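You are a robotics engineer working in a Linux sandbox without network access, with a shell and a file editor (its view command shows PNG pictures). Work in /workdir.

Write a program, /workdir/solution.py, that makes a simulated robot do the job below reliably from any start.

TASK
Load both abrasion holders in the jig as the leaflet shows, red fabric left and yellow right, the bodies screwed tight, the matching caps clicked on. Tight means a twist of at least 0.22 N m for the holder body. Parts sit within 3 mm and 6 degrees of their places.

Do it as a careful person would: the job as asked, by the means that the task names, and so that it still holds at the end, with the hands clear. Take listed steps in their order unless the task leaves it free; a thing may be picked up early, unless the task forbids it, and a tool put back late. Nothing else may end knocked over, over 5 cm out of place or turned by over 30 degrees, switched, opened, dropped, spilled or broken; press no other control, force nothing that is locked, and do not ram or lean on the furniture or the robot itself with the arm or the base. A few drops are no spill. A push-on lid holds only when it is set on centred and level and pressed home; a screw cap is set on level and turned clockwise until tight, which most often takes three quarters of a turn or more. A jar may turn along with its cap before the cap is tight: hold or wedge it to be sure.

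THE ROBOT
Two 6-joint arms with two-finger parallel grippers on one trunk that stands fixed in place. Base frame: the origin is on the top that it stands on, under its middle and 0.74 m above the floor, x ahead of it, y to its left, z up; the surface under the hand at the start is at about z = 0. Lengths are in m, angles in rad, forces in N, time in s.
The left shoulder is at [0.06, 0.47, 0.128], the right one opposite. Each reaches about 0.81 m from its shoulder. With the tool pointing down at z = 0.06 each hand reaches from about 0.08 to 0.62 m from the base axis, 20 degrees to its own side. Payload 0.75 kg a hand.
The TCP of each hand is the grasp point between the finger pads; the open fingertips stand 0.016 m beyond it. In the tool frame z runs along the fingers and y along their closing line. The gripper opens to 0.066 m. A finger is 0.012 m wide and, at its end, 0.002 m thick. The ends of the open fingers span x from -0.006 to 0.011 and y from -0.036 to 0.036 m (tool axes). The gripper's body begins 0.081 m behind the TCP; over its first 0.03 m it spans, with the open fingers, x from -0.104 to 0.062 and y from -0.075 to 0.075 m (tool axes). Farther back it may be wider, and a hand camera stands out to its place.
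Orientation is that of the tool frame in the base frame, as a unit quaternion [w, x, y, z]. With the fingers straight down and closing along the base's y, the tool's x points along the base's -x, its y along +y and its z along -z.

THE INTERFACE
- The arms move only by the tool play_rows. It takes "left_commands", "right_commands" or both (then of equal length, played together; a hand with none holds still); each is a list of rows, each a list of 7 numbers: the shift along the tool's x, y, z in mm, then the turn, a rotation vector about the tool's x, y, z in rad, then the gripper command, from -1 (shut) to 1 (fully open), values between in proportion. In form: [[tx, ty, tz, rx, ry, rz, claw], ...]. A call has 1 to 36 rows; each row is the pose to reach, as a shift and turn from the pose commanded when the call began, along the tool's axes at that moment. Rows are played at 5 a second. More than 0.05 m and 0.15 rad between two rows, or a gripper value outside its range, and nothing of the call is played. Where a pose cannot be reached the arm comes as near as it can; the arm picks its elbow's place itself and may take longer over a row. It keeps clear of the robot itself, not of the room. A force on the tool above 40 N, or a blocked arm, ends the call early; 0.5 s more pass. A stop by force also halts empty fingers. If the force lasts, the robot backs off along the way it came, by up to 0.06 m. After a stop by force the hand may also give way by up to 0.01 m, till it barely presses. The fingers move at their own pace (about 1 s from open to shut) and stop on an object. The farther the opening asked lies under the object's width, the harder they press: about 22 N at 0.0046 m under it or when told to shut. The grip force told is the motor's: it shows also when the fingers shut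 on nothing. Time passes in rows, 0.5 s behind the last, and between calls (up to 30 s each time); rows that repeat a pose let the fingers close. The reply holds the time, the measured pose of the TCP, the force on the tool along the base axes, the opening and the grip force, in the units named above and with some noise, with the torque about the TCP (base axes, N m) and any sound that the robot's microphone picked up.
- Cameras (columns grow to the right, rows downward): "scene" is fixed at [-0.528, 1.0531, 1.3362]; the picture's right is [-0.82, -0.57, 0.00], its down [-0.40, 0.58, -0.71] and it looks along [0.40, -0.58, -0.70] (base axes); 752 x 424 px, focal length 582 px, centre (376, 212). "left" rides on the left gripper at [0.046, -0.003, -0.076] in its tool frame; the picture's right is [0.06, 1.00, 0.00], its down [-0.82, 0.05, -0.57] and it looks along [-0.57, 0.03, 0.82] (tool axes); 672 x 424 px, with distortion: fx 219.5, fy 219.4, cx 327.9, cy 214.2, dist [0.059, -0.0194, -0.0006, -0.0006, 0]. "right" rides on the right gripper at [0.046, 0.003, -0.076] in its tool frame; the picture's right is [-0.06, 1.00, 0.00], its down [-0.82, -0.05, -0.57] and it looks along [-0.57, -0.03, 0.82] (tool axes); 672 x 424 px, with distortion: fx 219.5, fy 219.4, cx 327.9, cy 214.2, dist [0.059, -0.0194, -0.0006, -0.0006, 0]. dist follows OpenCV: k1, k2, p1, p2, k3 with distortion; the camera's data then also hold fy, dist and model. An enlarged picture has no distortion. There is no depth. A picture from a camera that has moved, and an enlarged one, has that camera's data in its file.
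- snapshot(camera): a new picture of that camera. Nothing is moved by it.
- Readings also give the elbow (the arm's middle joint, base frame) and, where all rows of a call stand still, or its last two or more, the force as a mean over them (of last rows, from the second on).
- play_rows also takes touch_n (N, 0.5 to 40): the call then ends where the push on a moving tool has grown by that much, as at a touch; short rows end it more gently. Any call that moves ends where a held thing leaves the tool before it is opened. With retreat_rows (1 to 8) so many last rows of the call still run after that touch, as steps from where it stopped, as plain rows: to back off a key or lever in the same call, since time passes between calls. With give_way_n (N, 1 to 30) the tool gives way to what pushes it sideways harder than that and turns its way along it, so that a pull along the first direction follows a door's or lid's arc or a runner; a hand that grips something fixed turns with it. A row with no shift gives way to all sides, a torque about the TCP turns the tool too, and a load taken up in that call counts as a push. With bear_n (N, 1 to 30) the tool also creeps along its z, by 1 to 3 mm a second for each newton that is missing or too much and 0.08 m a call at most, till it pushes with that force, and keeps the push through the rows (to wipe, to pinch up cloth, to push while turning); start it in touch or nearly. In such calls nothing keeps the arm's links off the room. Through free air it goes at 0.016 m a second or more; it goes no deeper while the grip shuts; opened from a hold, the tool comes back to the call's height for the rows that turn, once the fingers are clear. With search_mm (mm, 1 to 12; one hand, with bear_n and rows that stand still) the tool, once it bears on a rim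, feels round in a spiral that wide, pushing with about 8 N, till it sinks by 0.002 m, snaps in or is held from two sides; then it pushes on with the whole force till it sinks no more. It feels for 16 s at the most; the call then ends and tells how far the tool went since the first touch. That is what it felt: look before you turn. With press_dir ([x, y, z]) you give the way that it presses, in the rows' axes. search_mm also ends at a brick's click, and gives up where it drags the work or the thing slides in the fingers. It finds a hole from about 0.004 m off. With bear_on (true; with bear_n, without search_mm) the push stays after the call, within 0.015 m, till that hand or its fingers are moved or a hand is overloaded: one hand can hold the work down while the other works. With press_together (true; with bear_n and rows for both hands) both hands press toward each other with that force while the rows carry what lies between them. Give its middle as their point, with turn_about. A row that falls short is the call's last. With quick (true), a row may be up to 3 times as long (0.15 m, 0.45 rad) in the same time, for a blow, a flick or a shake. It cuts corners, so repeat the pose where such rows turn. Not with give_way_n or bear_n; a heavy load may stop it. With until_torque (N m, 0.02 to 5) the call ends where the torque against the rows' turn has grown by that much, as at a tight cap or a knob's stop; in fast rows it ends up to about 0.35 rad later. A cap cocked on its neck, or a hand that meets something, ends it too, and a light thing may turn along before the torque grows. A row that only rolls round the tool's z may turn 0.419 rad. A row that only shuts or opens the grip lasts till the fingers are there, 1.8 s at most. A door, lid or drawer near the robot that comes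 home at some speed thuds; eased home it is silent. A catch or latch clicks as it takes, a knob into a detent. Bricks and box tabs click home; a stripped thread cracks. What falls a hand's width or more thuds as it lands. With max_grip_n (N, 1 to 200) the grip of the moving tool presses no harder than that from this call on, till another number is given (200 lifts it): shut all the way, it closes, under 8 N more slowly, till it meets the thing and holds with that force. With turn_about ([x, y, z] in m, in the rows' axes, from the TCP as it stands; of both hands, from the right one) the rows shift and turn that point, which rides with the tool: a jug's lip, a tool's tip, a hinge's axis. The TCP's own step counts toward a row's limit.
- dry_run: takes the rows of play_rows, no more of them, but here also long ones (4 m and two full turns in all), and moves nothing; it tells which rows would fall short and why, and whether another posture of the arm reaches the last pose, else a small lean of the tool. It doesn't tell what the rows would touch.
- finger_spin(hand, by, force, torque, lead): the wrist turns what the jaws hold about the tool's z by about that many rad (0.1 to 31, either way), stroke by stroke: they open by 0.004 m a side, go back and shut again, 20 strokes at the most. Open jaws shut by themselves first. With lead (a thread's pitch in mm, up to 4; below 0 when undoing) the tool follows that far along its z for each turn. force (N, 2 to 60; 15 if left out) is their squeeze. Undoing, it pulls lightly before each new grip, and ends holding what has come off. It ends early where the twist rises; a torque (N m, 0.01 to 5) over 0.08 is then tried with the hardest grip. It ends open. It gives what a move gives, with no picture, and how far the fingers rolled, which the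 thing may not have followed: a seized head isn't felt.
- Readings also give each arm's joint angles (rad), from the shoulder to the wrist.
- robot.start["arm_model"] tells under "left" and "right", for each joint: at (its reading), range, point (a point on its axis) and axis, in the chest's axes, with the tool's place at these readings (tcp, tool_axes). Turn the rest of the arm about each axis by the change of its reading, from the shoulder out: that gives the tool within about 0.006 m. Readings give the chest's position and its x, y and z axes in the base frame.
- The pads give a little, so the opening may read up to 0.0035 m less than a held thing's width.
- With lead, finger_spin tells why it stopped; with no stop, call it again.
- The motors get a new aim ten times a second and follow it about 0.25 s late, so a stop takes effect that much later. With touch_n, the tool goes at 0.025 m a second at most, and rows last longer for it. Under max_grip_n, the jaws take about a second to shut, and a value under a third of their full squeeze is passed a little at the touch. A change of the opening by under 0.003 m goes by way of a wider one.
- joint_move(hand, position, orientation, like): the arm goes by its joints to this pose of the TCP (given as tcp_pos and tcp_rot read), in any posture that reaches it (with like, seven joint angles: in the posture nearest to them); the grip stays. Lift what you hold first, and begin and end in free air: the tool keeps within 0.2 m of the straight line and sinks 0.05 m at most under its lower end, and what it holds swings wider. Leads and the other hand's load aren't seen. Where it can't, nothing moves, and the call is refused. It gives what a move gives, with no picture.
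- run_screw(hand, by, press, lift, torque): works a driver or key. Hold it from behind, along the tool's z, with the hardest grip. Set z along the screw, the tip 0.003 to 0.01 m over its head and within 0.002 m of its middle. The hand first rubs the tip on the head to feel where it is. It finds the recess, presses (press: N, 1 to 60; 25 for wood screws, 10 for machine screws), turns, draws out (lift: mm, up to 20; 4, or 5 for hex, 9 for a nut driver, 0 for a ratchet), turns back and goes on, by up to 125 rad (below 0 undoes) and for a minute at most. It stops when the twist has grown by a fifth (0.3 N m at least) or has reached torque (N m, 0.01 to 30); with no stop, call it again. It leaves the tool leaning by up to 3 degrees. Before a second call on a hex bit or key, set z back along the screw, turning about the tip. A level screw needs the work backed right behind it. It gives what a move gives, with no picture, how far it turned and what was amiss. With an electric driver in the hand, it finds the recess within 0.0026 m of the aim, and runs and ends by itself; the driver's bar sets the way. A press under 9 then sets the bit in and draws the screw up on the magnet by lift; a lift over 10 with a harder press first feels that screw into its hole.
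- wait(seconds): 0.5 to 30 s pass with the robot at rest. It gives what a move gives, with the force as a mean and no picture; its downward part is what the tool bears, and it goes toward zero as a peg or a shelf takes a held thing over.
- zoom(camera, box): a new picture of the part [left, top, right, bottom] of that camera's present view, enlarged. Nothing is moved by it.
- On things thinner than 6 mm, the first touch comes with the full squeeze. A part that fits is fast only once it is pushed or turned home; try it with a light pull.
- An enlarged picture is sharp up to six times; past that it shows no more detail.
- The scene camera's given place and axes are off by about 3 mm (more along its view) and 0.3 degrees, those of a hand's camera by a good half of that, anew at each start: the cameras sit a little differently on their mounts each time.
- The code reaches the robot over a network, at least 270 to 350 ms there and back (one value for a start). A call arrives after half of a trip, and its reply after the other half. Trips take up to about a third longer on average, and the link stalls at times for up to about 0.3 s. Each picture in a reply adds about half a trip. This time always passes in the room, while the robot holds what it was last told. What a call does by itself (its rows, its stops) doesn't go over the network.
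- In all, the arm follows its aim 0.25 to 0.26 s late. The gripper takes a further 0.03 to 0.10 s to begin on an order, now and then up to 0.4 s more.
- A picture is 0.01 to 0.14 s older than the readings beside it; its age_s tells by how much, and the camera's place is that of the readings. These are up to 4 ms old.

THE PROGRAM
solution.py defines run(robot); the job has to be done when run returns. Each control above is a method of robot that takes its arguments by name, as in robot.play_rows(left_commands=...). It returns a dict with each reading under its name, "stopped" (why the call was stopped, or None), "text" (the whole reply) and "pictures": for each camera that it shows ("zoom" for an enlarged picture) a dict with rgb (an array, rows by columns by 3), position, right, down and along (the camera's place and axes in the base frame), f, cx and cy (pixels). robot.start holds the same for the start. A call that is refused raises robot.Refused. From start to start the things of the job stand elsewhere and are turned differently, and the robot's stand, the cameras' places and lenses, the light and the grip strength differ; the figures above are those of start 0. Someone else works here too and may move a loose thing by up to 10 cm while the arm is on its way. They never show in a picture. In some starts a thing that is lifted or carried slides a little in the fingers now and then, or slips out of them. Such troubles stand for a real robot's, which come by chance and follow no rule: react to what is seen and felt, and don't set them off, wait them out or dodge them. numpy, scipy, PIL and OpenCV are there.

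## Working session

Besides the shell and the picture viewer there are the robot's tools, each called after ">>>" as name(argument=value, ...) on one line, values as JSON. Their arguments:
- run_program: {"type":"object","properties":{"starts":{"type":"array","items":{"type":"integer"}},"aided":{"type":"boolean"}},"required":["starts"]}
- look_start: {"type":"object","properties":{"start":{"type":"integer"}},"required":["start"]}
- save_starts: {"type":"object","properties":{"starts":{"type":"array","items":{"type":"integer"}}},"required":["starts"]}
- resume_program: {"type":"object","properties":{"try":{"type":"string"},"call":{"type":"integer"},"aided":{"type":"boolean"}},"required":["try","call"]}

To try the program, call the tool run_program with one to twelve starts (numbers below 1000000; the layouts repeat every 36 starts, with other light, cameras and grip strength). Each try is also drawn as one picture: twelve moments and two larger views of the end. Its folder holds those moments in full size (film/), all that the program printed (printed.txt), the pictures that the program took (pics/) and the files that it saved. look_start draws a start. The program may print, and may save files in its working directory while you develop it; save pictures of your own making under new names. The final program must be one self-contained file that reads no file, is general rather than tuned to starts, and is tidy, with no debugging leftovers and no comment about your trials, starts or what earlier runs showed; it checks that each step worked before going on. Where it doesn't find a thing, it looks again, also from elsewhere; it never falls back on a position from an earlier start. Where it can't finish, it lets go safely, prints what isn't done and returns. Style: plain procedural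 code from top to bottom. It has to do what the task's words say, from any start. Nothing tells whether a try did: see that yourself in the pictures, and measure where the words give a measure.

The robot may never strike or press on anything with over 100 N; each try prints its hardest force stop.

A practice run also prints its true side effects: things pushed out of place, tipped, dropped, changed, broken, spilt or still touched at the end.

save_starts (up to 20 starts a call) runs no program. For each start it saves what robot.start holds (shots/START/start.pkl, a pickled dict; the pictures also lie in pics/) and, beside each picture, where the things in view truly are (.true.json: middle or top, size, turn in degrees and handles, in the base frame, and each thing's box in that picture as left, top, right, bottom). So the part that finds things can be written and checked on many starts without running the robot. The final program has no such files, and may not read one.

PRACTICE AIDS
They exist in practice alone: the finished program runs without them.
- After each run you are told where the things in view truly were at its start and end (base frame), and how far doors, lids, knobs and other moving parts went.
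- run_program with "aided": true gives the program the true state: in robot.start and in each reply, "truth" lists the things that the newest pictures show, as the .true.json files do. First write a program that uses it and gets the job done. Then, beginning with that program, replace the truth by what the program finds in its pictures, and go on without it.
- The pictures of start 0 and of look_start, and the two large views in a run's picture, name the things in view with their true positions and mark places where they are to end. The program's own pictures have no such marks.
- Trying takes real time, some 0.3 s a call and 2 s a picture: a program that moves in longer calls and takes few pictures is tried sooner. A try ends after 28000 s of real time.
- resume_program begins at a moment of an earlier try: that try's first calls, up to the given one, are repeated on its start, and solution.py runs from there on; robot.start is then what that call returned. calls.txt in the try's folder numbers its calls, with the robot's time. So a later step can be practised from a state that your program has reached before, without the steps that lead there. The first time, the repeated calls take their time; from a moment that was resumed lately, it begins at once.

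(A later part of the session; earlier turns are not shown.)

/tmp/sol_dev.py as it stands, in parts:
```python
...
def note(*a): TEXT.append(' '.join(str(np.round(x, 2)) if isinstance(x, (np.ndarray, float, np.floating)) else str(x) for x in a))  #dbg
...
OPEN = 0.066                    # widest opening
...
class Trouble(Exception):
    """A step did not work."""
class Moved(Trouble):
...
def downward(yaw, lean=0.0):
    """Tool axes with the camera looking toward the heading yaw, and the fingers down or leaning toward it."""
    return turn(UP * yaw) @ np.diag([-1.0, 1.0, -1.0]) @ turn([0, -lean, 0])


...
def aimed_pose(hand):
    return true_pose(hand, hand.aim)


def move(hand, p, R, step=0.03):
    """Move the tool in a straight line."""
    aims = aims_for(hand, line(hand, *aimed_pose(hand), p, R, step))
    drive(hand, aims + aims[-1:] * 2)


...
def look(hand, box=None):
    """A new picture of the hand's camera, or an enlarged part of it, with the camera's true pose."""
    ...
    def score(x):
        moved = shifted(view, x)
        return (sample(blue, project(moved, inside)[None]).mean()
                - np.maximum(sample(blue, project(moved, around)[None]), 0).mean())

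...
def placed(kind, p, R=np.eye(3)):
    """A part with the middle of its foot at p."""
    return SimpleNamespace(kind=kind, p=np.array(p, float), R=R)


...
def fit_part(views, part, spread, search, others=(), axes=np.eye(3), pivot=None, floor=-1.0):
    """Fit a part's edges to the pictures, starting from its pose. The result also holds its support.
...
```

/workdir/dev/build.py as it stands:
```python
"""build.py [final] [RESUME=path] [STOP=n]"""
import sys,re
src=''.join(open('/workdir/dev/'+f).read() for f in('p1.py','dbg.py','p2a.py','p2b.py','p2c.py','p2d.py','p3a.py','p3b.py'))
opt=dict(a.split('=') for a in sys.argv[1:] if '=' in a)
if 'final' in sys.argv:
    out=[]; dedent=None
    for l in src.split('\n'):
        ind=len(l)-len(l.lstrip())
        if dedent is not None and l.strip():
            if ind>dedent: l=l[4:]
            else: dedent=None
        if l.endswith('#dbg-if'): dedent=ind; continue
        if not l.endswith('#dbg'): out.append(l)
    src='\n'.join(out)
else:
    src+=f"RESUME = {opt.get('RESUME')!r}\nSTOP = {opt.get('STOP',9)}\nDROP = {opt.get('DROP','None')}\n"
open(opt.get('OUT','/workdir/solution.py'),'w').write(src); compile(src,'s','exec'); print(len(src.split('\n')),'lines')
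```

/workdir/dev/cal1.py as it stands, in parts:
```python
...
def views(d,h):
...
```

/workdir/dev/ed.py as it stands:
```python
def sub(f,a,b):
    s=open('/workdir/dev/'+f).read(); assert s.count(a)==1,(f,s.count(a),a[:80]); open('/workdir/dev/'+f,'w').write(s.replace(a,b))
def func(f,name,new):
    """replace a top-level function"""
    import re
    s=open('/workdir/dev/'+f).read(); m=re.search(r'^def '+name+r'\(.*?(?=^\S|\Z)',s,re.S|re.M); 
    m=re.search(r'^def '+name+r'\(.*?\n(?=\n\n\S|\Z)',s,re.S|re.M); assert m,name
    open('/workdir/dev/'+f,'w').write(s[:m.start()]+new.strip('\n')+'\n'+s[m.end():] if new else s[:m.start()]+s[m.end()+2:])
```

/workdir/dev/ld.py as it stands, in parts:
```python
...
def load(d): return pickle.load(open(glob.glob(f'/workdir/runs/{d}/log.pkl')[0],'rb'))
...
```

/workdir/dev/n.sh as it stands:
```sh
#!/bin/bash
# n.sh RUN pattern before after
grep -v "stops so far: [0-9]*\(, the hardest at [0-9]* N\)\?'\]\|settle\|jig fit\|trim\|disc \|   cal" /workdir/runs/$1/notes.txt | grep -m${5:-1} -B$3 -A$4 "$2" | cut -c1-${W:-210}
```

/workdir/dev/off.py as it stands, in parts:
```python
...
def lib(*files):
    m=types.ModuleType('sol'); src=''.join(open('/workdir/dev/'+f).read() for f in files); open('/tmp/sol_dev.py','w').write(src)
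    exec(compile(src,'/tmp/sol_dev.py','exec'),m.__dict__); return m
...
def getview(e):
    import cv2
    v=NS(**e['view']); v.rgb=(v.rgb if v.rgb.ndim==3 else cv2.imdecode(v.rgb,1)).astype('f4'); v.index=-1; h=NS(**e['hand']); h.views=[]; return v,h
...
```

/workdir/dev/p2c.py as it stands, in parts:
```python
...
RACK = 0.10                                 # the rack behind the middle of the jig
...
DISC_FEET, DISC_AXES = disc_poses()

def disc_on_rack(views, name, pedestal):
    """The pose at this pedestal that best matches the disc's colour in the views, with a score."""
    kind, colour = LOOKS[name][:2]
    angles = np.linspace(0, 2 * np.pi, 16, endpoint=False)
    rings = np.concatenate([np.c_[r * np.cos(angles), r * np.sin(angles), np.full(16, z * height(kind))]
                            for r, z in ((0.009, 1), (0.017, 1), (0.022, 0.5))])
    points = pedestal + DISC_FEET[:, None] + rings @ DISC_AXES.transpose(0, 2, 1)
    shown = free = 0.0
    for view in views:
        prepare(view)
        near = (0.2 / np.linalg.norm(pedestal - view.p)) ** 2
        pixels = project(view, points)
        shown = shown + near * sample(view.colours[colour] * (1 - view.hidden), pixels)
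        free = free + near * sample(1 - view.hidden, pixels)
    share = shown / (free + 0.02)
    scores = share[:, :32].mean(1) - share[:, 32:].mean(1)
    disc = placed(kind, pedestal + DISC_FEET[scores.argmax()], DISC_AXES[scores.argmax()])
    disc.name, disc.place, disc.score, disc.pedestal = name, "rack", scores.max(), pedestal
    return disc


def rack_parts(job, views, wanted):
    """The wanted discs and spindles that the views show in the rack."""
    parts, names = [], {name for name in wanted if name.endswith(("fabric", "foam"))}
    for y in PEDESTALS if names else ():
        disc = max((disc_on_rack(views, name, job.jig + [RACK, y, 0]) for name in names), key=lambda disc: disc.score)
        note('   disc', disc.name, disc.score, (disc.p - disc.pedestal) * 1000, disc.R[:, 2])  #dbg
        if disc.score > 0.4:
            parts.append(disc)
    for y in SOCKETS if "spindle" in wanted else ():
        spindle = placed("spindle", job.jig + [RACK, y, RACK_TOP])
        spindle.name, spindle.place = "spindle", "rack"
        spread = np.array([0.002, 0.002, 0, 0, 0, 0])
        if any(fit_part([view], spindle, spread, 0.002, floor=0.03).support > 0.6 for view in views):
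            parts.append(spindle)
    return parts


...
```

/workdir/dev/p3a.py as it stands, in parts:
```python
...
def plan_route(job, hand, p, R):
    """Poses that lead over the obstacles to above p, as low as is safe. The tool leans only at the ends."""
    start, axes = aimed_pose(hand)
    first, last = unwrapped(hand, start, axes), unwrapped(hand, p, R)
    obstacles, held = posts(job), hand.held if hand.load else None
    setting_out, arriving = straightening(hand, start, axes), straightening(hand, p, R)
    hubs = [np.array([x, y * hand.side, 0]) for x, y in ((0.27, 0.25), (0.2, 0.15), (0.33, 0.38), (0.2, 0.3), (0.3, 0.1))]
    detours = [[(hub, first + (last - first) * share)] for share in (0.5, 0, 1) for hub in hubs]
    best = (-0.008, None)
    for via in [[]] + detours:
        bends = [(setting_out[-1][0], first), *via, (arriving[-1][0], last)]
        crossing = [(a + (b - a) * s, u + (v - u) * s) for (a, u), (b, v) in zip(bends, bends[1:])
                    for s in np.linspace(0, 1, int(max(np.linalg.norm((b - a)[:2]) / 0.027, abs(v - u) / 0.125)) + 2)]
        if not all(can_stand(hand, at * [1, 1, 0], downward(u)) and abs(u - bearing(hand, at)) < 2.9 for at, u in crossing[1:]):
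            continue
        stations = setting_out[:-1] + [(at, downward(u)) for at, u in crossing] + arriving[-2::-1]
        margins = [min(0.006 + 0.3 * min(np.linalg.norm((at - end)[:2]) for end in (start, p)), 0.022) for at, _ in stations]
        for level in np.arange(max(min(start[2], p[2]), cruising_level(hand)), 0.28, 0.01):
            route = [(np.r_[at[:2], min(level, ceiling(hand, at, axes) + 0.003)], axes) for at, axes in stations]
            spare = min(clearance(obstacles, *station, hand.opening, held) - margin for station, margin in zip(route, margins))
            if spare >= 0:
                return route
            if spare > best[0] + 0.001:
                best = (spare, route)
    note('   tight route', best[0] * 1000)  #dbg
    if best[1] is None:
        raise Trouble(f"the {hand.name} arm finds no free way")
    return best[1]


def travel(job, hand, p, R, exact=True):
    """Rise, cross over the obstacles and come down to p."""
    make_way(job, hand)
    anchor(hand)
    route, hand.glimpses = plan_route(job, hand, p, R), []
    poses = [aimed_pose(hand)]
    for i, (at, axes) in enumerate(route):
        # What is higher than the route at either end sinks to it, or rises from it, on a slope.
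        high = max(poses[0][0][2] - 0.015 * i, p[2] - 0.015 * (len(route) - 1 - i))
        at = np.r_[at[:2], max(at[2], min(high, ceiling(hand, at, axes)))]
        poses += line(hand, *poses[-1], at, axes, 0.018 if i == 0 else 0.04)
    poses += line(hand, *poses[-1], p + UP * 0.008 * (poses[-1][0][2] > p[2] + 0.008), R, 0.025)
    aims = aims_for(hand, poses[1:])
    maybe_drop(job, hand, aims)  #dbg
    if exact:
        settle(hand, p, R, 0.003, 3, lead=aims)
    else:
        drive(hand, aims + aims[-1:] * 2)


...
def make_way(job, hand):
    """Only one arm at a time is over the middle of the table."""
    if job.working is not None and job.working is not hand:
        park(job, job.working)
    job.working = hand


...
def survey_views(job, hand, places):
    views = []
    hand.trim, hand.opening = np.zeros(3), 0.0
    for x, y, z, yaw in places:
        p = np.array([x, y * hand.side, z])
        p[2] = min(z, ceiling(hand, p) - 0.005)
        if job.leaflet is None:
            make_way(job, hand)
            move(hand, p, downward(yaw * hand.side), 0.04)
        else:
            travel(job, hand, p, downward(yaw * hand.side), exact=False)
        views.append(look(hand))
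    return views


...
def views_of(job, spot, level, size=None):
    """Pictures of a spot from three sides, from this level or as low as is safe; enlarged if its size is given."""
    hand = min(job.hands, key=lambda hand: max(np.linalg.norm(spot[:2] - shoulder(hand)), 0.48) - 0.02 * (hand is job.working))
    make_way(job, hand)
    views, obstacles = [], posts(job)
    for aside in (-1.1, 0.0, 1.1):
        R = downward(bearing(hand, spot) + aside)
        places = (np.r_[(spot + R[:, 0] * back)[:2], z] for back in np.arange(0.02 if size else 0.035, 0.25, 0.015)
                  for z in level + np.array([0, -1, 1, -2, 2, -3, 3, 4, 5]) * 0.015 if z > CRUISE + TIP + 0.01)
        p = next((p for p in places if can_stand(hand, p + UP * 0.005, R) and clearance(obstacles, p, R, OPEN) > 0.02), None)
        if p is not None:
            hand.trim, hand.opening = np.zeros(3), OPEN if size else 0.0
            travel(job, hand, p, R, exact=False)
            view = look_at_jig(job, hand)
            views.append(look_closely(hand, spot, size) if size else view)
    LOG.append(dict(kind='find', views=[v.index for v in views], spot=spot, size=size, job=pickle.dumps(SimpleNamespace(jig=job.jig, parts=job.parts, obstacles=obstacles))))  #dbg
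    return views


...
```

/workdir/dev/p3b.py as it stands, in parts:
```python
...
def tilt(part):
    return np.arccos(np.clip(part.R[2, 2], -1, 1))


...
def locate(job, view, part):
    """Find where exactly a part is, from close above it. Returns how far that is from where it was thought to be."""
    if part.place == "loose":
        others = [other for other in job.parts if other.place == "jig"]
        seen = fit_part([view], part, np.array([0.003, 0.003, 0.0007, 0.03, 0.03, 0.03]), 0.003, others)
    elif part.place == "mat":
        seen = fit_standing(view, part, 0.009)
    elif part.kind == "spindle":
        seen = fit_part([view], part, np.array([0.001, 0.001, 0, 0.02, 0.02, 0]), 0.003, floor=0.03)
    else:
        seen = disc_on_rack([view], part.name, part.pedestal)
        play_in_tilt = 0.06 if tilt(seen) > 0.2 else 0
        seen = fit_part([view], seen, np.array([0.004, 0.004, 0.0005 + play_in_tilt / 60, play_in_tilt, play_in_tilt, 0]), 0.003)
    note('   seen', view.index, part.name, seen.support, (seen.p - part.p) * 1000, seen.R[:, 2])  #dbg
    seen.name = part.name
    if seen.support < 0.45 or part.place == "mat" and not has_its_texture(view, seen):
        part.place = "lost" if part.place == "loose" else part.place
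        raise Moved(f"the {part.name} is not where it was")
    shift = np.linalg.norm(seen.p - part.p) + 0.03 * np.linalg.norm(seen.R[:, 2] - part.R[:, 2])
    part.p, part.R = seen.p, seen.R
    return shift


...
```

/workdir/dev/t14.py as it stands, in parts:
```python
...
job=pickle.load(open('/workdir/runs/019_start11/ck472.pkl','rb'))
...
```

View /tmp/m.png

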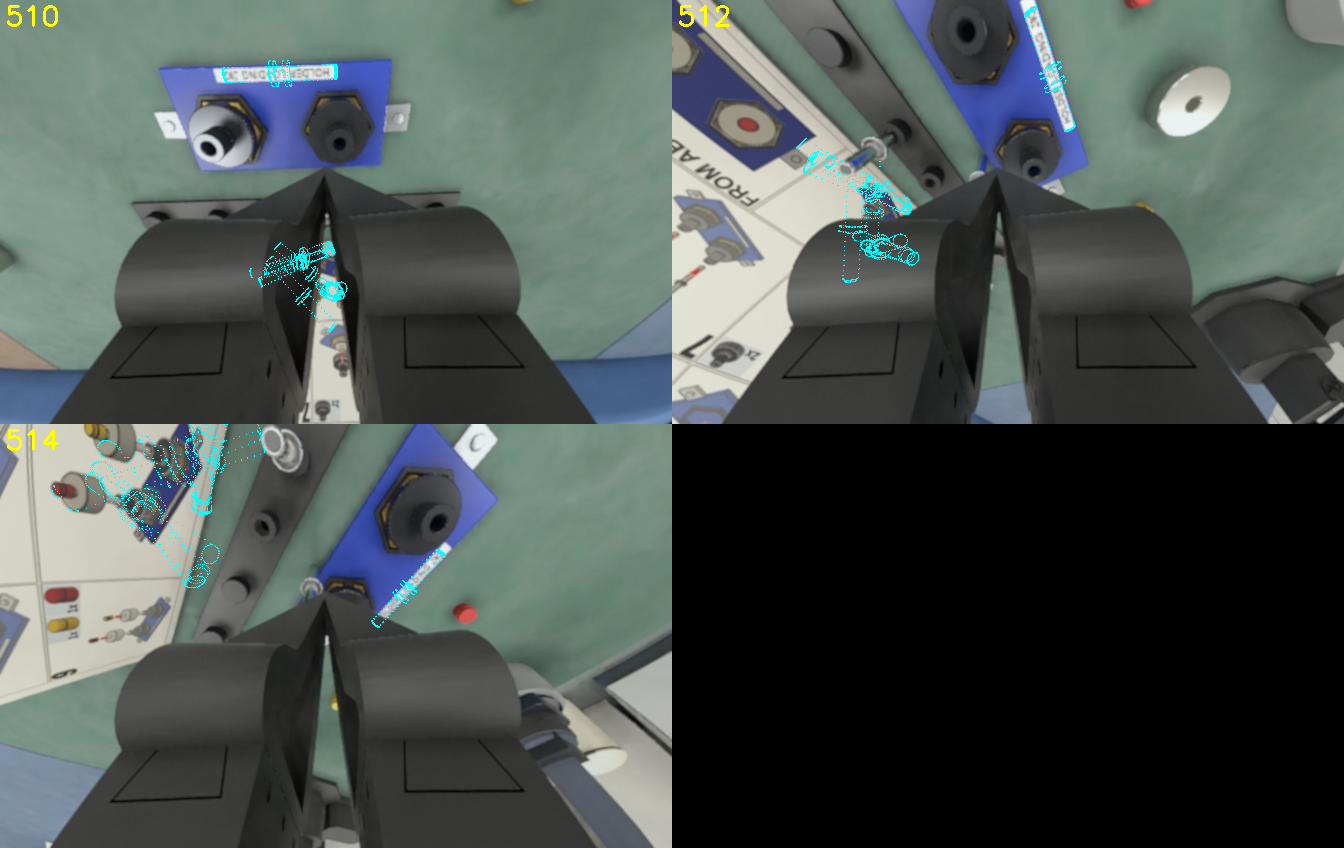

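```bash
cd /workdir/dev; W=230 ./n.sh 022_start43 '!! trouble the [fi]' 4 2 10; W=230 ./n.sh 022_start4 '!! trouble' 3 3 10
```

```text
   colour 207 foam 1.0 {'red': 0.0, 'yellow': 0.0, 'pale': 1.0, 'black': 0.05}
== checkpoint 210 foam t 442.6
pick right foam [ 320.   -123.49   15.84] yaw 1.57 -0.0 room 6.34 t 442.6
   seen 210 foam 0.39 [ 2.15 -6.51  3.17] [-0.  0.  1.]
!! trouble the foam is not where it was
survey 16 [('red cap', 361, -378, 3.3), ('weight', 225, 200, 2.4), ('body', 356, -267, 2.4), ('yellow cap', 268, 308, 2.0), ('insert', 207, -212, 1.5), ('insert', 190, 264, 1.0), ('weight', 87, -281, 0.9), ('body', 54, 311, 0.9)]
pick right foam [ 320.   -126.81   17.89] yaw 1.57 -0.0 room 7.13 t 497.3
   seen 233 foam 0.4 [ 0.54 -4.56  1.7 ] [ 0. -0.  1.]
!! trouble the foam is not where it was
survey 16 [('red cap', 361, -378, 3.3), ('weight', 225, 200, 2.6), ('body', 356, -267, 2.3), ('yellow cap', 268, 308, 2.0), ('insert', 207, -212, 1.7), ('insert', 190, 264, 1.0), ('weight', 87, -280, 1.0), ('body', 55, 311, 0.8)]
pick right foam [ 320.   -125.4    16.89] yaw 1.57 -0.0 room 7.34 t 556.2
   seen 256 foam 0.41 [ 0.8  -6.05  2.68] [ 0. -0.  1.]
!! trouble the foam is not where it was
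survey 16 [('red cap', 361, -378, 3.3), ('weight', 225, 200, 2.6), ('body', 355, -267, 2.3), ('yellow cap', 268, 308, 2.1), ('insert', 207, -212, 1.6), ('insert', 190, 264, 1.0), ('weight', 87, -281, 0.9), ('body', 54, 311, 0.9)]
pick right foam [ 322.54 -125.62   16.89] yaw 1.4 -0.0 room 7.34 t 614.7
--
   colour 318 foam 1.0 {'red': 0.0, 'yellow': 0.0, 'pale': 1.0, 'black': 0.04}
== checkpoint 321 insert t 716.0
pick left insert [190.48 264.09  -0.8 ] yaw -1.05 -0.0 room 21.45 t 716.0
   seen 321 insert 0.03 [ 0.  0. -0.] [0. 0. 1.]
!! trouble the insert is not where it was
survey 16 [('red cap', 361, -378, 3.3), ('weight', 225, 200, 2.6), ('body', 356, -267, 2.3), ('yellow cap', 268, 308, 2.0), ('insert', 289, 260, 1.9), ('insert', 207, -212, 1.5), ('weight', 87, -280, 1.0), ('body', 55, 311, 0.8)]
pick left insert [289.32 260.45  -0.63] yaw -0.7 -0.0 room 15.22 t 769.0
== checkpoint 556 yellow cap t 1269.3
pick right yellow cap [131.52 -12.52   0.21] yaw 1.4 -0.0 room 19.56 t 1269.3
   seen 553 yellow cap 0.02 [0. 0. 0.] [0. 0. 1.]
!! trouble the yellow cap is not where it was
survey 16 [('yellow cap', 188, 13, 4.1)]
pick right yellow cap [188.73  13.23  -0.03] yaw 2.44 -0.35 room 3.43 t 1321.6
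   tight route -3.55
```

```bash
cd /workdir/dev; W=230 ./n.sh 022_start43 'pick right foam \[ 322' 0 14 1; python - <<'E'
from off import *
L=load('022_start43')['log']
for i in (210,233,256,279):
    e=L[i]
    if e['kind']=='pic': print(i,np.round(e['view']['p']*1000),[t for t in e['truth'] if 'foam' in t['name']][-1])
E
python show.py 022_start43 210 233 256 279
```

```text
pick right foam [ 322.54 -125.62   16.89] yaw 1.4 -0.0 room 7.34 t 614.7
   seen 279 foam 0.78 [-0.62  3.05 -0.54] [0.1  0.53 0.84]
   lower [-0.39 -1.06  0.41]
   gripped foam 36.0 28.6 [-0.91 -1.85 -1.13]
set down right foam [105.  75.   0.] yaw 0.87 room 12.86 t 642.8
   tight route -2.47
   held 289 foam 0.86 0.86 [-1.09 -0.37  1.27] 0.57
   down [-0.06  0.42 -1.76]
pick right foam [104.26  74.62   0.  ] yaw 0.87 -0.0 room 16.76 t 671.7
   seen 295 foam 0.99 [-1.67 -1.01  0.75] [-0. -0.  1.]
   lower [ 0.11  0.54 -0.18]
   gripped foam 36.3 28.6 [ 1.89 -0.53 -0.53]
set in right foam -1 yaw 0.87 -0.0 t 688.6
   held 306 foam 0.8 0.81 [-0.52 -0.35  1.44] 0.0
   held 309 foam 0.78 0.74 [-0.52 -0.35  1.44] 0.0
210 [ 317. -168.  145.] {'name': 'foam disc', 'centre': [0.314, -0.137, 0.017], 'size': [0.038, 0.038, 0.004], 'yaw': 98.0, 'tilt': 33, 'foot_top_z': [0.002, 0.031]}
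233 [ 317. -171.  144.] {'name': 'foam disc', 'centre': [0.314, -0.137, 0.017], 'size': [0.038, 0.038, 0.004], 'yaw': 98.0, 'tilt': 33, 'foot_top_z': [0.002, 0.031]}
256 [ 318. -170.  143.] {'name': 'foam disc', 'centre': [0.314, -0.137, 0.017], 'size': [0.038, 0.038, 0.004], 'yaw': 98.0, 'tilt': 33, 'foot_top_z': [0.002, 0.031]}
279 [ 312. -168.  143.] {'name': 'foam disc', 'centre': [0.314, -0.137, 0.017], 'size': [0.038, 0.038, 0.004], 'yaw': 98.0, 'tilt': 33, 'foot_top_z': [0.002, 0.031]}
```

View /tmp/m.png

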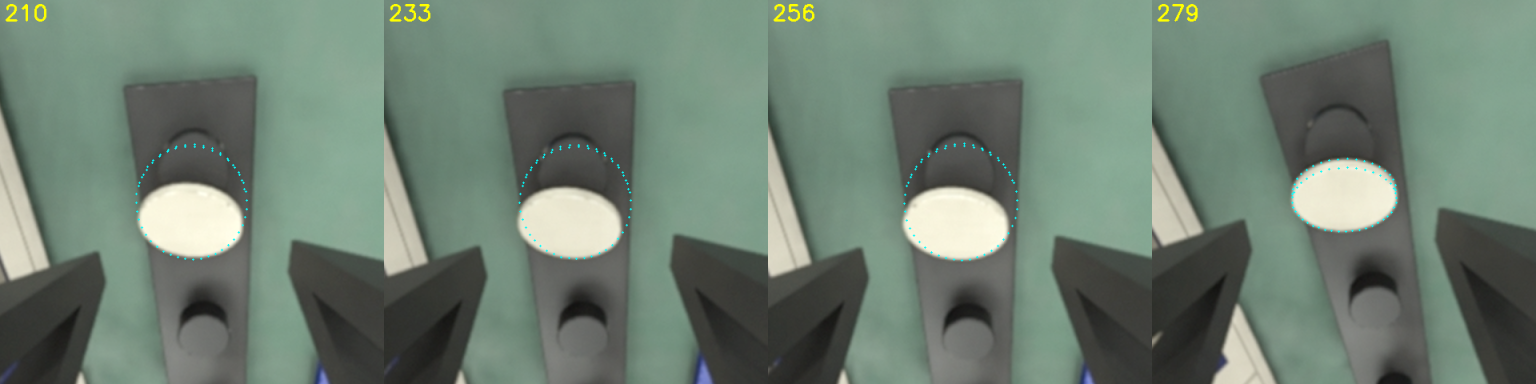

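```bash
cd /workdir/dev; python - <<'E'
from ed import *
sub('p2c.py','''def disc_on_rack(views, name, pedestal):
    """The pose at this pedestal that best matches the disc's colour in the views, with a score."""''','''def discs_on_rack(views, name, pedestal):
    """The lying and the leaning pose at this pedestal that best match the disc's colour in the views, with scores."""''')
sub('p2c.py','''    scores = share[:, :32].mean(1) - share[:, 32:].mean(1)
    disc = placed(kind, pedestal + DISC_FEET[scores.argmax()], DISC_AXES[scores.argmax()])
    disc.name, disc.place, disc.score, disc.pedestal = name, "rack", scores.max(), pedestal
    return disc
''','''    scores, discs = share[:, :32].mean(1) - share[:, 32:].mean(1), []
    for lying in (True, False):
        best = np.where((DISC_AXES[:, 2, 2] == 1) == lying, scores, -np.inf).argmax()
        disc = placed(kind, pedestal + DISC_FEET[best], DISC_AXES[best])
        disc.name, disc.place, disc.score, disc.pedestal = name, "rack", scores[best], pedestal
        discs.append(disc)
    return discs


def fit_on_rack(view, disc):
    """Fit a disc that lies on its pedestal or leans against it."""
    slack = 0.06 if disc.R[2, 2] < 0.98 else 0
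    return fit_part([view], disc, np.array([0.004, 0.004, 0.0005 + slack / 60, slack, slack, 0]), 0.003)
''')
sub('p2c.py','''        disc = max((disc_on_rack(views, name, job.jig + [RACK, y, 0]) for name in names), key=lambda disc: disc.score)
''','''        discs = [disc for name in names for disc in discs_on_rack(views, name, job.jig + [RACK, y, 0])]
        disc = max(discs, key=lambda disc: disc.score)
''')
sub('p3b.py','''        seen = disc_on_rack([view], part.name, part.pedestal)
        play_in_tilt = 0.06 if tilt(seen) > 0.2 else 0
        seen = fit_part([view], seen, np.array([0.004, 0.004, 0.0005 + play_in_tilt / 60, play_in_tilt, play_in_tilt, 0]), 0.003)
''','''        discs = [disc for disc in discs_on_rack([view], part.name, part.pedestal) if disc.score > 0.25]
        seen = max((fit_on_rack(view, disc) for disc in discs + [part]), key=lambda seen: seen.support)
        note('   discs', [(round(float(d.score), 2), round(float(tilt(d)), 2), round(float(fit_on_rack(view, d).support), 2)) for d in discs + [part]])  #dbg
''')
sub('p3a.py','''        if job.leaflet is None:
            make_way(job, hand)
            move(hand, p, downward(yaw * hand.side), 0.04)
        else:
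            travel(job, hand, p, downward(yaw * hand.side), exact=False)
        views.append(look(hand))
''','''        R = downward(yaw * hand.side)
        make_way(job, hand)
        if job.leaflet is None:
            move(hand, p, R, 0.04)
        elif plan_route(job, hand, p, R):
            travel(job, hand, p, R, exact=False)
        else:
            continue
        views.append(look(hand))
''')
sub('p3a.py','''    """Poses that lead over the obstacles to above p, as low as is safe. The tool leans only at the ends."""''','''    """Poses that lead over the obstacles to above p, as low as is safe, or None. The tool leans only at the ends."""''')
sub('p3a.py','''    if best[1] is None:
        raise Trouble(f"the {hand.name} arm finds no free way")
    return best[1]
''','''    return best[1]
''')
sub('p3a.py','''    poses = [aimed_pose(hand)]
    for i, (at, axes) in enumerate(route):''','''    if route is None:
        raise Trouble(f"the {hand.name} arm finds no free way")
    poses = [aimed_pose(hand)]
    for i, (at, axes) in enumerate(route):''')
sub('p3a.py','''for back in np.arange(0.02 if size else 0.035, 0.25, 0.015)''','''for back in np.arange(0.02 if size else 0.0, 0.25, 0.015)''')
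sub('p3a.py','''        if p is not None:
            hand.trim, hand.opening = np.zeros(3), OPEN if size else 0.0
            travel(job, hand, p, R, exact=False)
''','''        hand.trim, hand.opening = np.zeros(3), OPEN
        if p is not None and plan_route(job, hand, p, R):
            travel(job, hand, p, R, exact=False)
''')
E
cat t14.py | head -40; W=200 ./n.sh 022_start11 'pick .* cap' 0 9 3
```

```text
from off import *
S=lib('p1.py','p2a.py','p2b.py','p2c.py','p2d.py','p3a.py','p3b.py')
job=pickle.load(open('/workdir/runs/019_start11/ck472.pkl','rb'))
print(job.jig,job.leaflet,[ (t['name'],t['centre'],t['yaw'],t.get('size')) for t in truth(11) if 'leaf' in t['name']])
for part in job.parts:
  if part.kind=='cap':
    print(part.name,part.p)
    for h in job.hands:
        for lean in (0,.3,.55,.8,-.35):
            p=S.plan_grip(h,part,S.posts(job,part),(lean,))
            if p: print(h.name,lean,round(p.yaw,2),round(p.room*1000,1))
pick left yellow cap [512.94 236.12   0.19] yaw 1.57 -0.6 room 9.81 t 1078.6
   seen 464 yellow cap 0.8 [-0.37  1.13  2.57] [-0. -0.  1.]
   lower [-0.3   0.45 -0.  ]
   gripped yellow cap 16.8 25.1 [-0.17  0.59 -0.5 ]
set down left yellow cap [192.5 162.5   0. ] yaw -1.05 room 14.52 t 1106.3
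   held 476 cap 0.73 0.73 [-0.95 -0.22  0.76] -0.61
   down [ 1.36 -0.48  0.8 ]
pick right red cap [ 506.56 -280.6     0.14] yaw -1.4 -0.35 room 13.99 t 1134.0
   seen 483 red cap 0.86 [-0.23  0.64  2.6 ] [-0. -0.  1.]
   lower [ 0.09 -1.23 -0.43]
   gripped red cap 17.0 24.7 [-0.31 -1.13 -1.32]
set down right red cap [167.5 -37.5   0. ] yaw 1.4 room 12.23 t 1157.1
   slid? 0.65 0.83 0.34 0.45 [-0.71  0.2  -0.31] -0.22
   held 494 cap 0.83 0.83 [-0.71  0.2  -0.31] -0.57
   down [0.27 0.59 2.19]
== checkpoint 501 spindle t 1184.7
pick right spindle [383.   3.   5.] yaw 1.4 -0.0 room 14.12 t 1184.7
```

```bash
cd /workdir/dev; python build.py "DROP=[1,4,'nut','fabric','foam','insert','body','spindle','weight','cap']"; python undefined.py /workdir/solution.py | grep -v "unused local"; python - <<'E'
from off import *
S=lib('p1.py','p2a.py','p2b.py','p2c.py','p2d.py','p3a.py','p3b.py')
job=pickle.load(open('/workdir/runs/022_start43/ck210.pkl','rb'))
L=load('022_start43')['log']
part=[p for p in job.parts if p.name=='foam' and p.place=='rack'][0]
for i in (210,233,256,279):
    v,h=getview(L[i]); import copy; q=copy.deepcopy(part); S.locate(job,v,q)
print('\n'.join(S.TEXT))
E
```

```text
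2267 lines
undefined part in top
unused ['copy', 'os', 'run']
   discs [(0.74, 0.0, 0.39), (0.77, 0.54, 0.79), (0.65, 0.61, 0.79)]
   seen -1 foam 0.79 [1.75 0.69 0.34] [0.1  0.53 0.84]
   discs [(0.73, 0.0, 0.35), (0.85, 0.54, 0.79), (0.65, 0.61, 0.79)]
   seen -1 foam 0.79 [2.1  0.68 0.76] [0.1  0.53 0.84]
   discs [(0.73, 0.0, 0.34), (0.82, 0.54, 0.79), (0.65, 0.61, 0.79)]
   seen -1 foam 0.79 [2.01 0.48 0.56] [0.1  0.53 0.84]
   discs [(0.7, 0.0, 0.4), (0.87, 0.54, 0.78), (0.65, 0.61, 0.79)]
   seen -1 foam 0.79 [1.89 0.79 0.85] [0.09 0.53 0.84]
```

>>> run_program(starts=[13,15,16,18,19,36,37,39], aided=true)

```text
start 13: the program ran to its end; ended at 1958 s after 748 calls; force stops 0; side effects: none; picture: runs/023_start13/film.png
truly, at the start (base frame, m): ring nut middle [0.113, 0.02, 0.007], turned 64.0 degrees; red fabric disc middle [0.364, -0.02, 0.017], turned 98.0 degrees; foam disc middle [0.362, 0.21, 0.018], turned 82.0 degrees; steel insert middle [0.416, 0.392, 0.009], turned -34.0 degrees; spindle middle [0.362, 0.086, 0.051], turned 90.0 degrees; loading weight middle [0.386, 0.301, 0.012], turned 161.0 degrees; ring nut middle [0.058, -0.144, 0.007], turned -1.0 degrees; yellow fabric disc middle [0.362, 0.155, 0.02], turned 90.0 degrees; foam disc middle [0.362, -0.105, 0.021], turned 90.0 degrees; steel insert middle [0.274, -0.404, 0.009], turned 39.0 degrees; spindle middle [0.362, 0.034, 0.051], turned 90.0 degrees; loading weight middle [0.298, -0.279, 0.012], turned -4.0 degrees; holder body middle [0.28, 0.422, 0.021], turned 154.0 degrees; red marker cap middle [0.419, 0.062, 0.008], turned 32.0 degrees; holder body middle [0.244, -0.137, 0.021], turned 167.0 degrees; yellow marker cap middle [0.128, 0.235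, 0.008], turned 115.0 degrees
truly, at the end (base frame, m): ring nut middle [0.262, 0.11, 0.015], turned -32.0 degrees; loading weight middle [0.262, 0.11, 0.104], turned 163.0 degrees; ring nut middle [0.262, 0.01, 0.015], turned -92.0 degrees; spindle middle [0.262, 0.01, 0.084], turned -161.0 degrees; loading weight middle [0.262, 0.01, 0.104], turned 6.0 degrees; holder body middle [0.262, 0.11, 0.037], turned 95.0 degrees; red marker cap middle [0.262, 0.11, 0.128], turned 62.0 degrees; holder body middle [0.262, 0.01, 0.037], turned 139.0 degrees; yellow marker cap middle [0.262, 0.01, 0.128], turned -125.0 degrees; sieve cover middle [0.202, 0.845, 0.014], turned -90.0 degrees
t 1957.4 cpu 283 wall 2336 [8, 8] [' [125.22  19.8   49.28]', 'dropped', 'm [163.33  68.19  59.84]', 'dropped', 'y [262.96 332.91  58.79]', 'dropped']

start 15: the program ran to its end; ended at 1622 s after 584 calls; force stops 0; side effects: none; picture: runs/023_start15/film.png
truly, at the start (base frame, m): ring nut middle [0.292, 0.342, 0.007], turned -31.0 degrees; red fabric disc middle [0.364, -0.136, 0.02], turned 89.0 degrees; foam disc middle [0.363, 0.109, 0.017], turned 84.0 degrees; steel insert middle [0.193, -0.092, 0.009], turned 83.0 degrees; spindle middle [0.362, -0.014, 0.051], turned 90.0 degrees; loading weight middle [0.235, 0.221, 0.012], turned -74.0 degrees; ring nut middle [0.091, -0.08, 0.007], turned -159.0 degrees; yellow fabric disc middle [0.362, 0.055, 0.02], turned 90.0 degrees; foam disc middle [0.362, -0.198, 0.021], turned 88.0 degrees; steel insert middle [0.199, -0.218, 0.009], turned 176.0 degrees; spindle middle [0.362, -0.066, 0.051], turned 90.0 degrees; loading weight middle [0.26, -0.472, 0.012], turned -170.0 degrees; holder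 body middle [0.457, 0.284, 0.021], turned 79.0 degrees; red marker cap middle [0.225, -0.286, 0.008], turned 158.0 degrees; holder body middle [0.324, -0.394, 0.021], turned 10.0 degrees; yellow marker cap middle [0.093, 0.191, 0.008], turned -138.0 degrees
truly, at the end (base frame, m): ring nut middle [0.262, 0.01, 0.015], turned -92.0 degrees; spindle middle [0.404, 0.032, 0.009], turned 171.0 degrees; loading weight middle [0.235, 0.221, 0.012], turned -74.0 degrees; ring nut middle [0.262, -0.09, 0.015], turned -92.0 degrees; spindle middle [0.362, -0.066, 0.051], turned 90.0 degrees; loading weight middle [0.26, -0.472, 0.012], turned -170.0 degrees; holder body middle [0.262, 0.01, 0.037], turned 42.0 degrees; red marker cap middle [0.225, -0.286, 0.008], turned 158.0 degrees; holder body middle [0.262, -0.09, 0.037], turned 22.0 degrees; yellow marker cap middle [0.093, 0.191, 0.008], turned -138.0 degrees; sieve cover middle [0.202, 0.745, 0.014], turned -90.0 degrees; leaflet middle [0.536, -0.096, 0.133], turned -79.0 degrees
Stopped: the spindle cannot be gripped as it lies
Not done in the red holder: spindle, weight, red cap
Not done in the yellow holder: spindle, weight, yellow cap
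t 1622.0 cpu 425 wall 1948 [5, 5] ['m [295.72  62.99  58.38]', 'dropped', 'the right arm was stopped (stopped in row 7 (right hand): the he', 'ndle [375.41  -9.84  75.1 ]', 'dropped', 'the spindle cannot be gripped as it lies']

start 16: the program did not end by itself; ended at 1579 s after 682 calls; force stops 0; side effects: none; picture: runs/023_start16/film.png
truly, at the start (base frame, m): ring nut middle [0.34, 0.385, 0.007], turned 64.0 degrees; red fabric disc middle [0.362, -0.039, 0.02], turned 94.0 degrees; foam disc middle [0.36, 0.219, 0.021], turned 91.0 degrees; steel insert middle [0.294, 0.225, 0.009], turned -165.0 degrees; spindle middle [0.362, 0.086, 0.051], turned 90.0 degrees; loading weight middle [0.14, 0.197, 0.012], turned -95.0 degrees; ring nut middle [0.148, 0.035, 0.007], turned -108.0 degrees; yellow fabric disc middle [0.361, 0.156, 0.02], turned 88.0 degrees; foam disc middle [0.362, -0.105, 0.021], turned 90.0 degrees; steel insert middle [0.108, -0.209, 0.009], turned 94.0 degrees; spindle middle [0.362, 0.034, 0.051], turned 90.0 degrees; loading weight middle [0.32, -0.194, 0.012], turned -104.0 degrees; holder body middle [0.233, 0.374, 0.021], turned -176.0 degrees; red marker cap middle [0.285, -0.083, 0.008], turned 159.0 degrees; holder body middle [0.305, -0.32, 0.021], turned 8.0 degrees; yellow marker cap middle [0.078, 0.335, 0.008], turned 144.0 degrees
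truly, at the end (base frame, m): ring nut middle [0.262, 0.11, 0.015], turned 28.0 degrees; loading weight middle [0.263, 0.11, 0.104], turned -65.0 degrees; ring nut middle [0.262, 0.01, 0.015], turned -92.0 degrees; spindle middle [0.262, 0.01, 0.084], turned -161.0 degrees; loading weight middle [0.263, 0.01, 0.104], turned -104.0 degrees; holder body middle [0.262, 0.11, 0.037], turned 157.0 degrees; red marker cap middle [0.262, 0.11, 0.128], turned 9.0 degrees; holder body middle [0.262, 0.01, 0.037], turned 11.0 degrees; yellow marker cap middle [0.262, 0.01, 0.128], turned 63.0 degrees; leaflet middle [0.552, 0.129, 0.133], turned -88.0 degrees
t 1578.8 cpu 185 wall 1631 [8, 8] [' fabric [235.92  13.54  56.19]', 'dropped', 'm [247.2  111.57  42.58]', 'dropped', 'y [239.99 164.16  53.8 ]', 'dropped']

start 18: the program ran to its end; ended at 1872 s after 625 calls; force stops 0; side effects: none; picture: runs/023_start18/film.png
truly, at the start (base frame, m): ring nut middle [0.021, 0.145, 0.007], turned -47.0 degrees; red fabric disc middle [0.362, -0.135, 0.02], turned 90.0 degrees; foam disc middle [0.363, 0.117, 0.021], turned 89.0 degrees; steel insert middle [0.376, 0.198, 0.009], turned 22.0 degrees; spindle middle [0.362, -0.014, 0.051], turned 90.0 degrees; loading weight middle [0.267, 0.404, 0.012], turned 65.0 degrees; ring nut middle [0.192, -0.343, 0.007], turned -66.0 degrees; yellow fabric disc middle [0.362, 0.055, 0.02], turned 90.0 degrees; foam disc middle [0.36, -0.207, 0.021], turned 89.0 degrees; steel insert middle [0.277, -0.259, 0.009], turned 161.0 degrees; spindle middle [0.362, -0.066, 0.051], turned 90.0 degrees; loading weight middle [0.146, -0.106, 0.012], turned 115.0 degrees; holder body middle [0.279, 0.239, 0.021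], turned -52.0 degrees; red marker cap middle [0.412, -0.165, 0.008], turned -133.0 degrees; holder body middle [0.015, -0.322, 0.021], turned -78.0 degrees; yellow marker cap middle [0.344, 0.303, 0.008], turned 59.0 degrees
truly, at the end (base frame, m): ring nut middle [0.262, 0.01, 0.015], turned 28.0 degrees; spindle middle [0.337, -0.04, 0.014], turned 66.0 degrees; loading weight middle [0.267, 0.404, 0.012], turned 65.0 degrees; ring nut middle [0.262, -0.09, 0.015], turned -92.0 degrees; steel insert middle [0.262, -0.091, 0.025], turned 165.0 degrees; spindle middle [0.362, -0.066, 0.051], turned 90.0 degrees; loading weight middle [0.146, -0.106, 0.012], turned 115.0 degrees; holder body middle [0.262, 0.01, 0.037], turned -80.0 degrees; red marker cap middle [0.412, -0.165, 0.008], turned -133.0 degrees; holder body middle [0.262, -0.09, 0.037], turned -161.0 degrees; yellow marker cap middle [0.344, 0.303, 0.008], turned 59.0 degrees; sieve cover middle [0.202, 0.745, 0.014], turned -90.0 degrees; leaflet middle [0.543, -0.132, 0.133], turned -88.0 degrees
Stopped: the spindle cannot be gripped as it lies
Not done in the red holder: spindle, weight, red cap
Not done in the yellow holder: spindle, weight, yellow cap
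t 1872.3 cpu 569 wall 2398 [5, 5] [' [ 78.69 143.14  45.14]', 'dropped', 'ert [ 275.31 -104.74   44.83]', 'dropped', 'the body is not where it was', 'ndle [325.7   10.62  82.82]']

start 19: the program ran to its end; ended at 629 s after 246 calls; force stops 0; side effects: none; picture: runs/023_start19/film.png
truly, at the start (base frame, m): ring nut middle [0.3, 0.297, 0.007], turned 55.0 degrees; red fabric disc middle [0.364, -0.032, 0.02], turned 85.0 degrees; foam disc middle [0.36, 0.217, 0.021], turned 87.0 degrees; steel insert middle [0.044, 0.331, 0.009], turned -124.0 degrees; spindle middle [0.362, 0.086, 0.051], turned 90.0 degrees; loading weight middle [0.515, 0.342, 0.012], turned -36.0 degrees; ring nut middle [0.152, -0.12, 0.007], turned -105.0 degrees; yellow fabric disc middle [0.362, 0.155, 0.02], turned 90.0 degrees; foam disc middle [0.36, -0.109, 0.021], turned 84.0 degrees; steel insert middle [0.156, 0.09, 0.009], turned 95.0 degrees; spindle middle [0.362, 0.034, 0.051], turned 90.0 degrees; loading weight middle [0.476, -0.273, 0.012], turned 45.0 degrees; holder body middle [0.182, 0.285, 0.021], turned -110.0 degrees; red marker cap middle [0.305, -0.357, 0.008], turned -70.0 degrees; holder body middle [0.235, -0.121, 0.021], turned 80.0 degrees; yellow marker cap middle [0.419, 0.077, 0.008], turned -67.0 degrees
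truly, at the end (base frame, m): ring nut middle [0.262, 0.11, 0.015], turned 30.0 degrees; red fabric disc middle [0.207, 0.059, 0.007], turned 84.0 degrees; foam disc middle [0.36, 0.217, 0.021], turned 87.0 degrees; steel insert middle [0.044, 0.331, 0.009], turned -124.0 degrees; spindle middle [0.362, 0.086, 0.051], turned 90.0 degrees; loading weight middle [0.515, 0.342, 0.012], turned -36.0 degrees; ring nut middle [0.262, 0.01, 0.015], turned -91.0 degrees; yellow fabric disc middle [0.362, 0.155, 0.02], turned 90.0 degrees; steel insert middle [0.156, 0.09, 0.009], turned 95.0 degrees; spindle middle [0.362, 0.034, 0.051], turned 90.0 degrees; loading weight middle [0.476, -0.273, 0.012], turned 45.0 degrees; holder body middle [0.182, 0.285, 0.021], turned -110.0 degrees; red marker cap middle [0.305, -0.357, 0.008], turned -70.0 degrees; holder body middle [0.235, -0.121, 0.021], turned 80.0 degrees; yellow marker cap middle [0.419, 0.077, 0.008], turned -67.0 degrees
Stopped: the red fabric cannot be gripped as it lies
Not done in the red holder: red fabric, foam, insert, body, spindle, weight, red cap
Not done in the yellow holder: yellow fabric, foam, insert, body, spindle, weight, yellow cap
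t 628.6 cpu 159 wall 688 [1, 1] [' fabric [252.06 101.97  49.77]', 'dropped', 'the red fabric cannot be gripped as it lies', 'the red fabric cannot be gripped as it lies', 'the red fabric cannot be gripped as it lies', 'the red fabric cannot be gripped as it lies']

start 36: the program ran to its end; ended at 1934 s after 745 calls; force stops 0; side effects: none; picture: runs/023_start36/film.png
truly, at the start (base frame, m): ring nut middle [0.264, 0.15, 0.007], turned 140.0 degrees; red fabric disc middle [0.364, -0.125, 0.02], turned 87.0 degrees; foam disc middle [0.362, 0.125, 0.021], turned 90.0 degrees; steel insert middle [0.097, 0.006, 0.009], turned -170.0 degrees; spindle middle [0.362, -0.014, 0.051], turned 90.0 degrees; loading weight middle [0.34, 0.306, 0.012], turned -37.0 degrees; ring nut middle [0.467, -0.395, 0.007], turned -158.0 degrees; yellow fabric disc middle [0.362, 0.055, 0.02], turned 90.0 degrees; foam disc middle [0.362, -0.205, 0.021], turned 90.0 degrees; steel insert middle [0.153, -0.184, 0.009], turned 133.0 degrees; spindle middle [0.362, -0.066, 0.051], turned 90.0 degrees; loading weight middle [0.267, -0.407, 0.012], turned 76.0 degrees; holder body middle [0.07, 0.253, 0.021], turned 145.0 degrees; red marker cap middle [0.181, 0.006, 0.008], turned -2.0 degrees; holder body middle [0.029, -0.258, 0.021], turned -29.0 degrees; yellow marker cap middle [0.151, 0.18, 0.008], turned -9.0 degrees
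truly, at the end (base frame, m): ring nut middle [0.262, 0.01, 0.015], turned 148.0 degrees; loading weight middle [0.262, 0.01, 0.104], turned -65.0 degrees; ring nut middle [0.262, -0.09, 0.015], turned -152.0 degrees; spindle middle [0.262, -0.09, 0.084], turned 88.0 degrees; loading weight middle [0.262, -0.09, 0.104], turned 105.0 degrees; holder body middle [0.262, 0.01, 0.037], turned 169.0 degrees; red marker cap middle [0.262, 0.01, 0.128], turned 51.0 degrees; holder body middle [0.262, -0.09, 0.037], turned -93.0 degrees; yellow marker cap middle [0.262, -0.09, 0.128], turned -144.0 degrees; sieve cover middle [0.202, 0.745, 0.014], turned -90.0 degrees; leaflet middle [0.553, 0.091, 0.133], turned -91.0 degrees
t 1934.3 cpu 278 wall 2329 [8, 8] [' [260.1   81.25  44.5 ]', 'dropped', 'low fabric [179.64 -47.06  76.76]', 'dropped', 'y [ 172.16 -154.54   54.37]', 'dropped']

start 37: the program ran to its end; ended at 891 s after 349 calls; force stops 1, the hardest at 44 N; side effects: none; picture: runs/023_start37/film.png
truly, at the start (base frame, m): ring nut middle [0.309, 0.294, 0.007], turned 82.0 degrees; red fabric disc middle [0.364, -0.018, 0.016], turned 92.0 degrees; foam disc middle [0.362, 0.225, 0.021], turned 90.0 degrees; steel insert middle [0.305, 0.445, 0.009], turned -112.0 degrees; spindle middle [0.362, 0.086, 0.051], turned 90.0 degrees; loading weight middle [0.065, 0.246, 0.012], turned -34.0 degrees; ring nut middle [0.31, -0.111, 0.007], turned -103.0 degrees; yellow fabric disc middle [0.362, 0.151, 0.02], turned 90.0 degrees; foam disc middle [0.361, -0.084, 0.015], turned 81.0 degrees; steel insert middle [0.138, -0.302, 0.009], turned -108.0 degrees; spindle middle [0.362, 0.034, 0.051], turned 90.0 degrees; loading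 weight middle [0.2, -0.217, 0.012], turned 87.0 degrees; holder body middle [0.501, 0.28, 0.021], turned 180.0 degrees; red marker cap middle [0.313, -0.023, 0.008], turned 6.0 degrees; holder body middle [0.136, 0.025, 0.021], turned 63.0 degrees; yellow marker cap middle [0.204, 0.275, 0.008], turned -129.0 degrees
truly, at the end (base frame, m): ring nut middle [0.262, 0.11, 0.015], turned 89.0 degrees; red fabric disc middle [0.264, 0.108, 0.018], turned -166.0 degrees; foam disc middle [0.362, 0.225, 0.021], turned 90.0 degrees; spindle middle [0.362, 0.086, 0.051], turned 90.0 degrees; loading weight middle [0.065, 0.246, 0.012], turned -34.0 degrees; ring nut middle [0.262, 0.01, 0.015], turned -90.0 degrees; yellow fabric disc middle [0.362, 0.151, 0.02], turned 90.0 degrees; foam disc middle [0.361, -0.084, 0.015], turned 81.0 degrees; steel insert middle [0.138, -0.302, 0.009], turned -108.0 degrees; spindle middle [0.362, 0.034, 0.051], turned 90.0 degrees; loading weight middle [0.2, -0.217, 0.012], turned 87.0 degrees; holder body middle [0.501, 0.28, 0.021], turned 180.0 degrees; red marker cap middle [0.313, -0.023, 0.008], turned 6.0 degrees; holder body middle [0.136, 0.025, 0.021], turned 63.0 degrees; yellow marker cap middle [0.204, 0.275, 0.008], turned -129.0 degrees
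Stopped: the fingers do not get round the red fabric
Not done in the red holder: red fabric, foam, insert, body, spindle, weight, red cap
Not done in the yellow holder: yellow fabric, foam, insert, body, spindle, weight, yellow cap
t 890.6 cpu 226 wall 1015 [1, 1] [' [272.86 115.72  34.24]', 'dropped', ' fabric [268.67 117.37  42.6 ]', 'dropped', 'the red fabric does not sit as it should', 'the red fabric does not sit as it should']

start 39: the program did not end by itself; ended at 797 s after 320 calls; force stops 0; side effects: none; picture: runs/023_start39/film.png
truly, at the start (base frame, m): ring nut middle [0.189, 0.137, 0.007], turned -108.0 degrees; red fabric disc middle [0.364, -0.112, 0.014], turned 91.0 degrees; foam disc middle [0.362, 0.125, 0.021], turned 90.0 degrees; steel insert middle [0.306, 0.3, 0.009], turned 20.0 degrees; spindle middle [0.362, -0.014, 0.051], turned 90.0 degrees; loading weight middle [0.148, -0.063, 0.012], turned -12.0 degrees; ring nut middle [0.05, -0.114, 0.007], turned 60.0 degrees; yellow fabric disc middle [0.362, 0.055, 0.02], turned 90.0 degrees; foam disc middle [0.363, -0.206, 0.021], turned 90.0 degrees; steel insert middle [0.299, -0.266, 0.009], turned -154.0 degrees; spindle middle [0.362, -0.066, 0.051], turned 90.0 degrees; loading weight middle [0.414, -0.325, 0.012], turned 107.0 degrees; holder body middle [0.11, 0.239, 0.021], turned -146.0 degrees; red marker cap middle [0.141, -0.322, 0.008], turned -161.0 degrees; holder body middle [0.29, -0.468, 0.021], turned 160.0 degrees; yellow marker cap middle [0.272, 0.242, 0.008], turned 141.0 degrees
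truly, at the end (base frame, m): ring nut middle [0.262, 0.01, 0.015], turned -150.0 degrees; foam disc middle [0.262, 0.01, 0.014], turned 91.0 degrees; steel insert middle [0.263, 0.009, 0.025], turned 6.0 degrees; spindle middle [0.362, -0.014, 0.051], turned 90.0 degrees; loading weight middle [0.148, -0.063, 0.012], turned -12.0 degrees; ring nut middle [0.262, -0.09, 0.015], turned -150.0 degrees; foam disc middle [0.262, -0.091, 0.014], turned 99.0 degrees; steel insert middle [0.287, -0.22, 0.009], turned -149.0 degrees; spindle middle [0.362, -0.066, 0.051], turned 90.0 degrees; loading weight middle [0.414, -0.325, 0.012], turned 107.0 degrees; holder body middle [0.11, 0.239, 0.021], turned -146.0 degrees; red marker cap middle [0.141, -0.322, 0.008], turned -161.0 degrees; yellow marker cap middle [0.272, 0.242, 0.008], turned 141.0 degrees; sieve cover middle [0.202, 0.745, 0.014], turned -90.0 degrees; leaflet middle [0.571, 0.063, 0.133], turned -78.0 degrees
```

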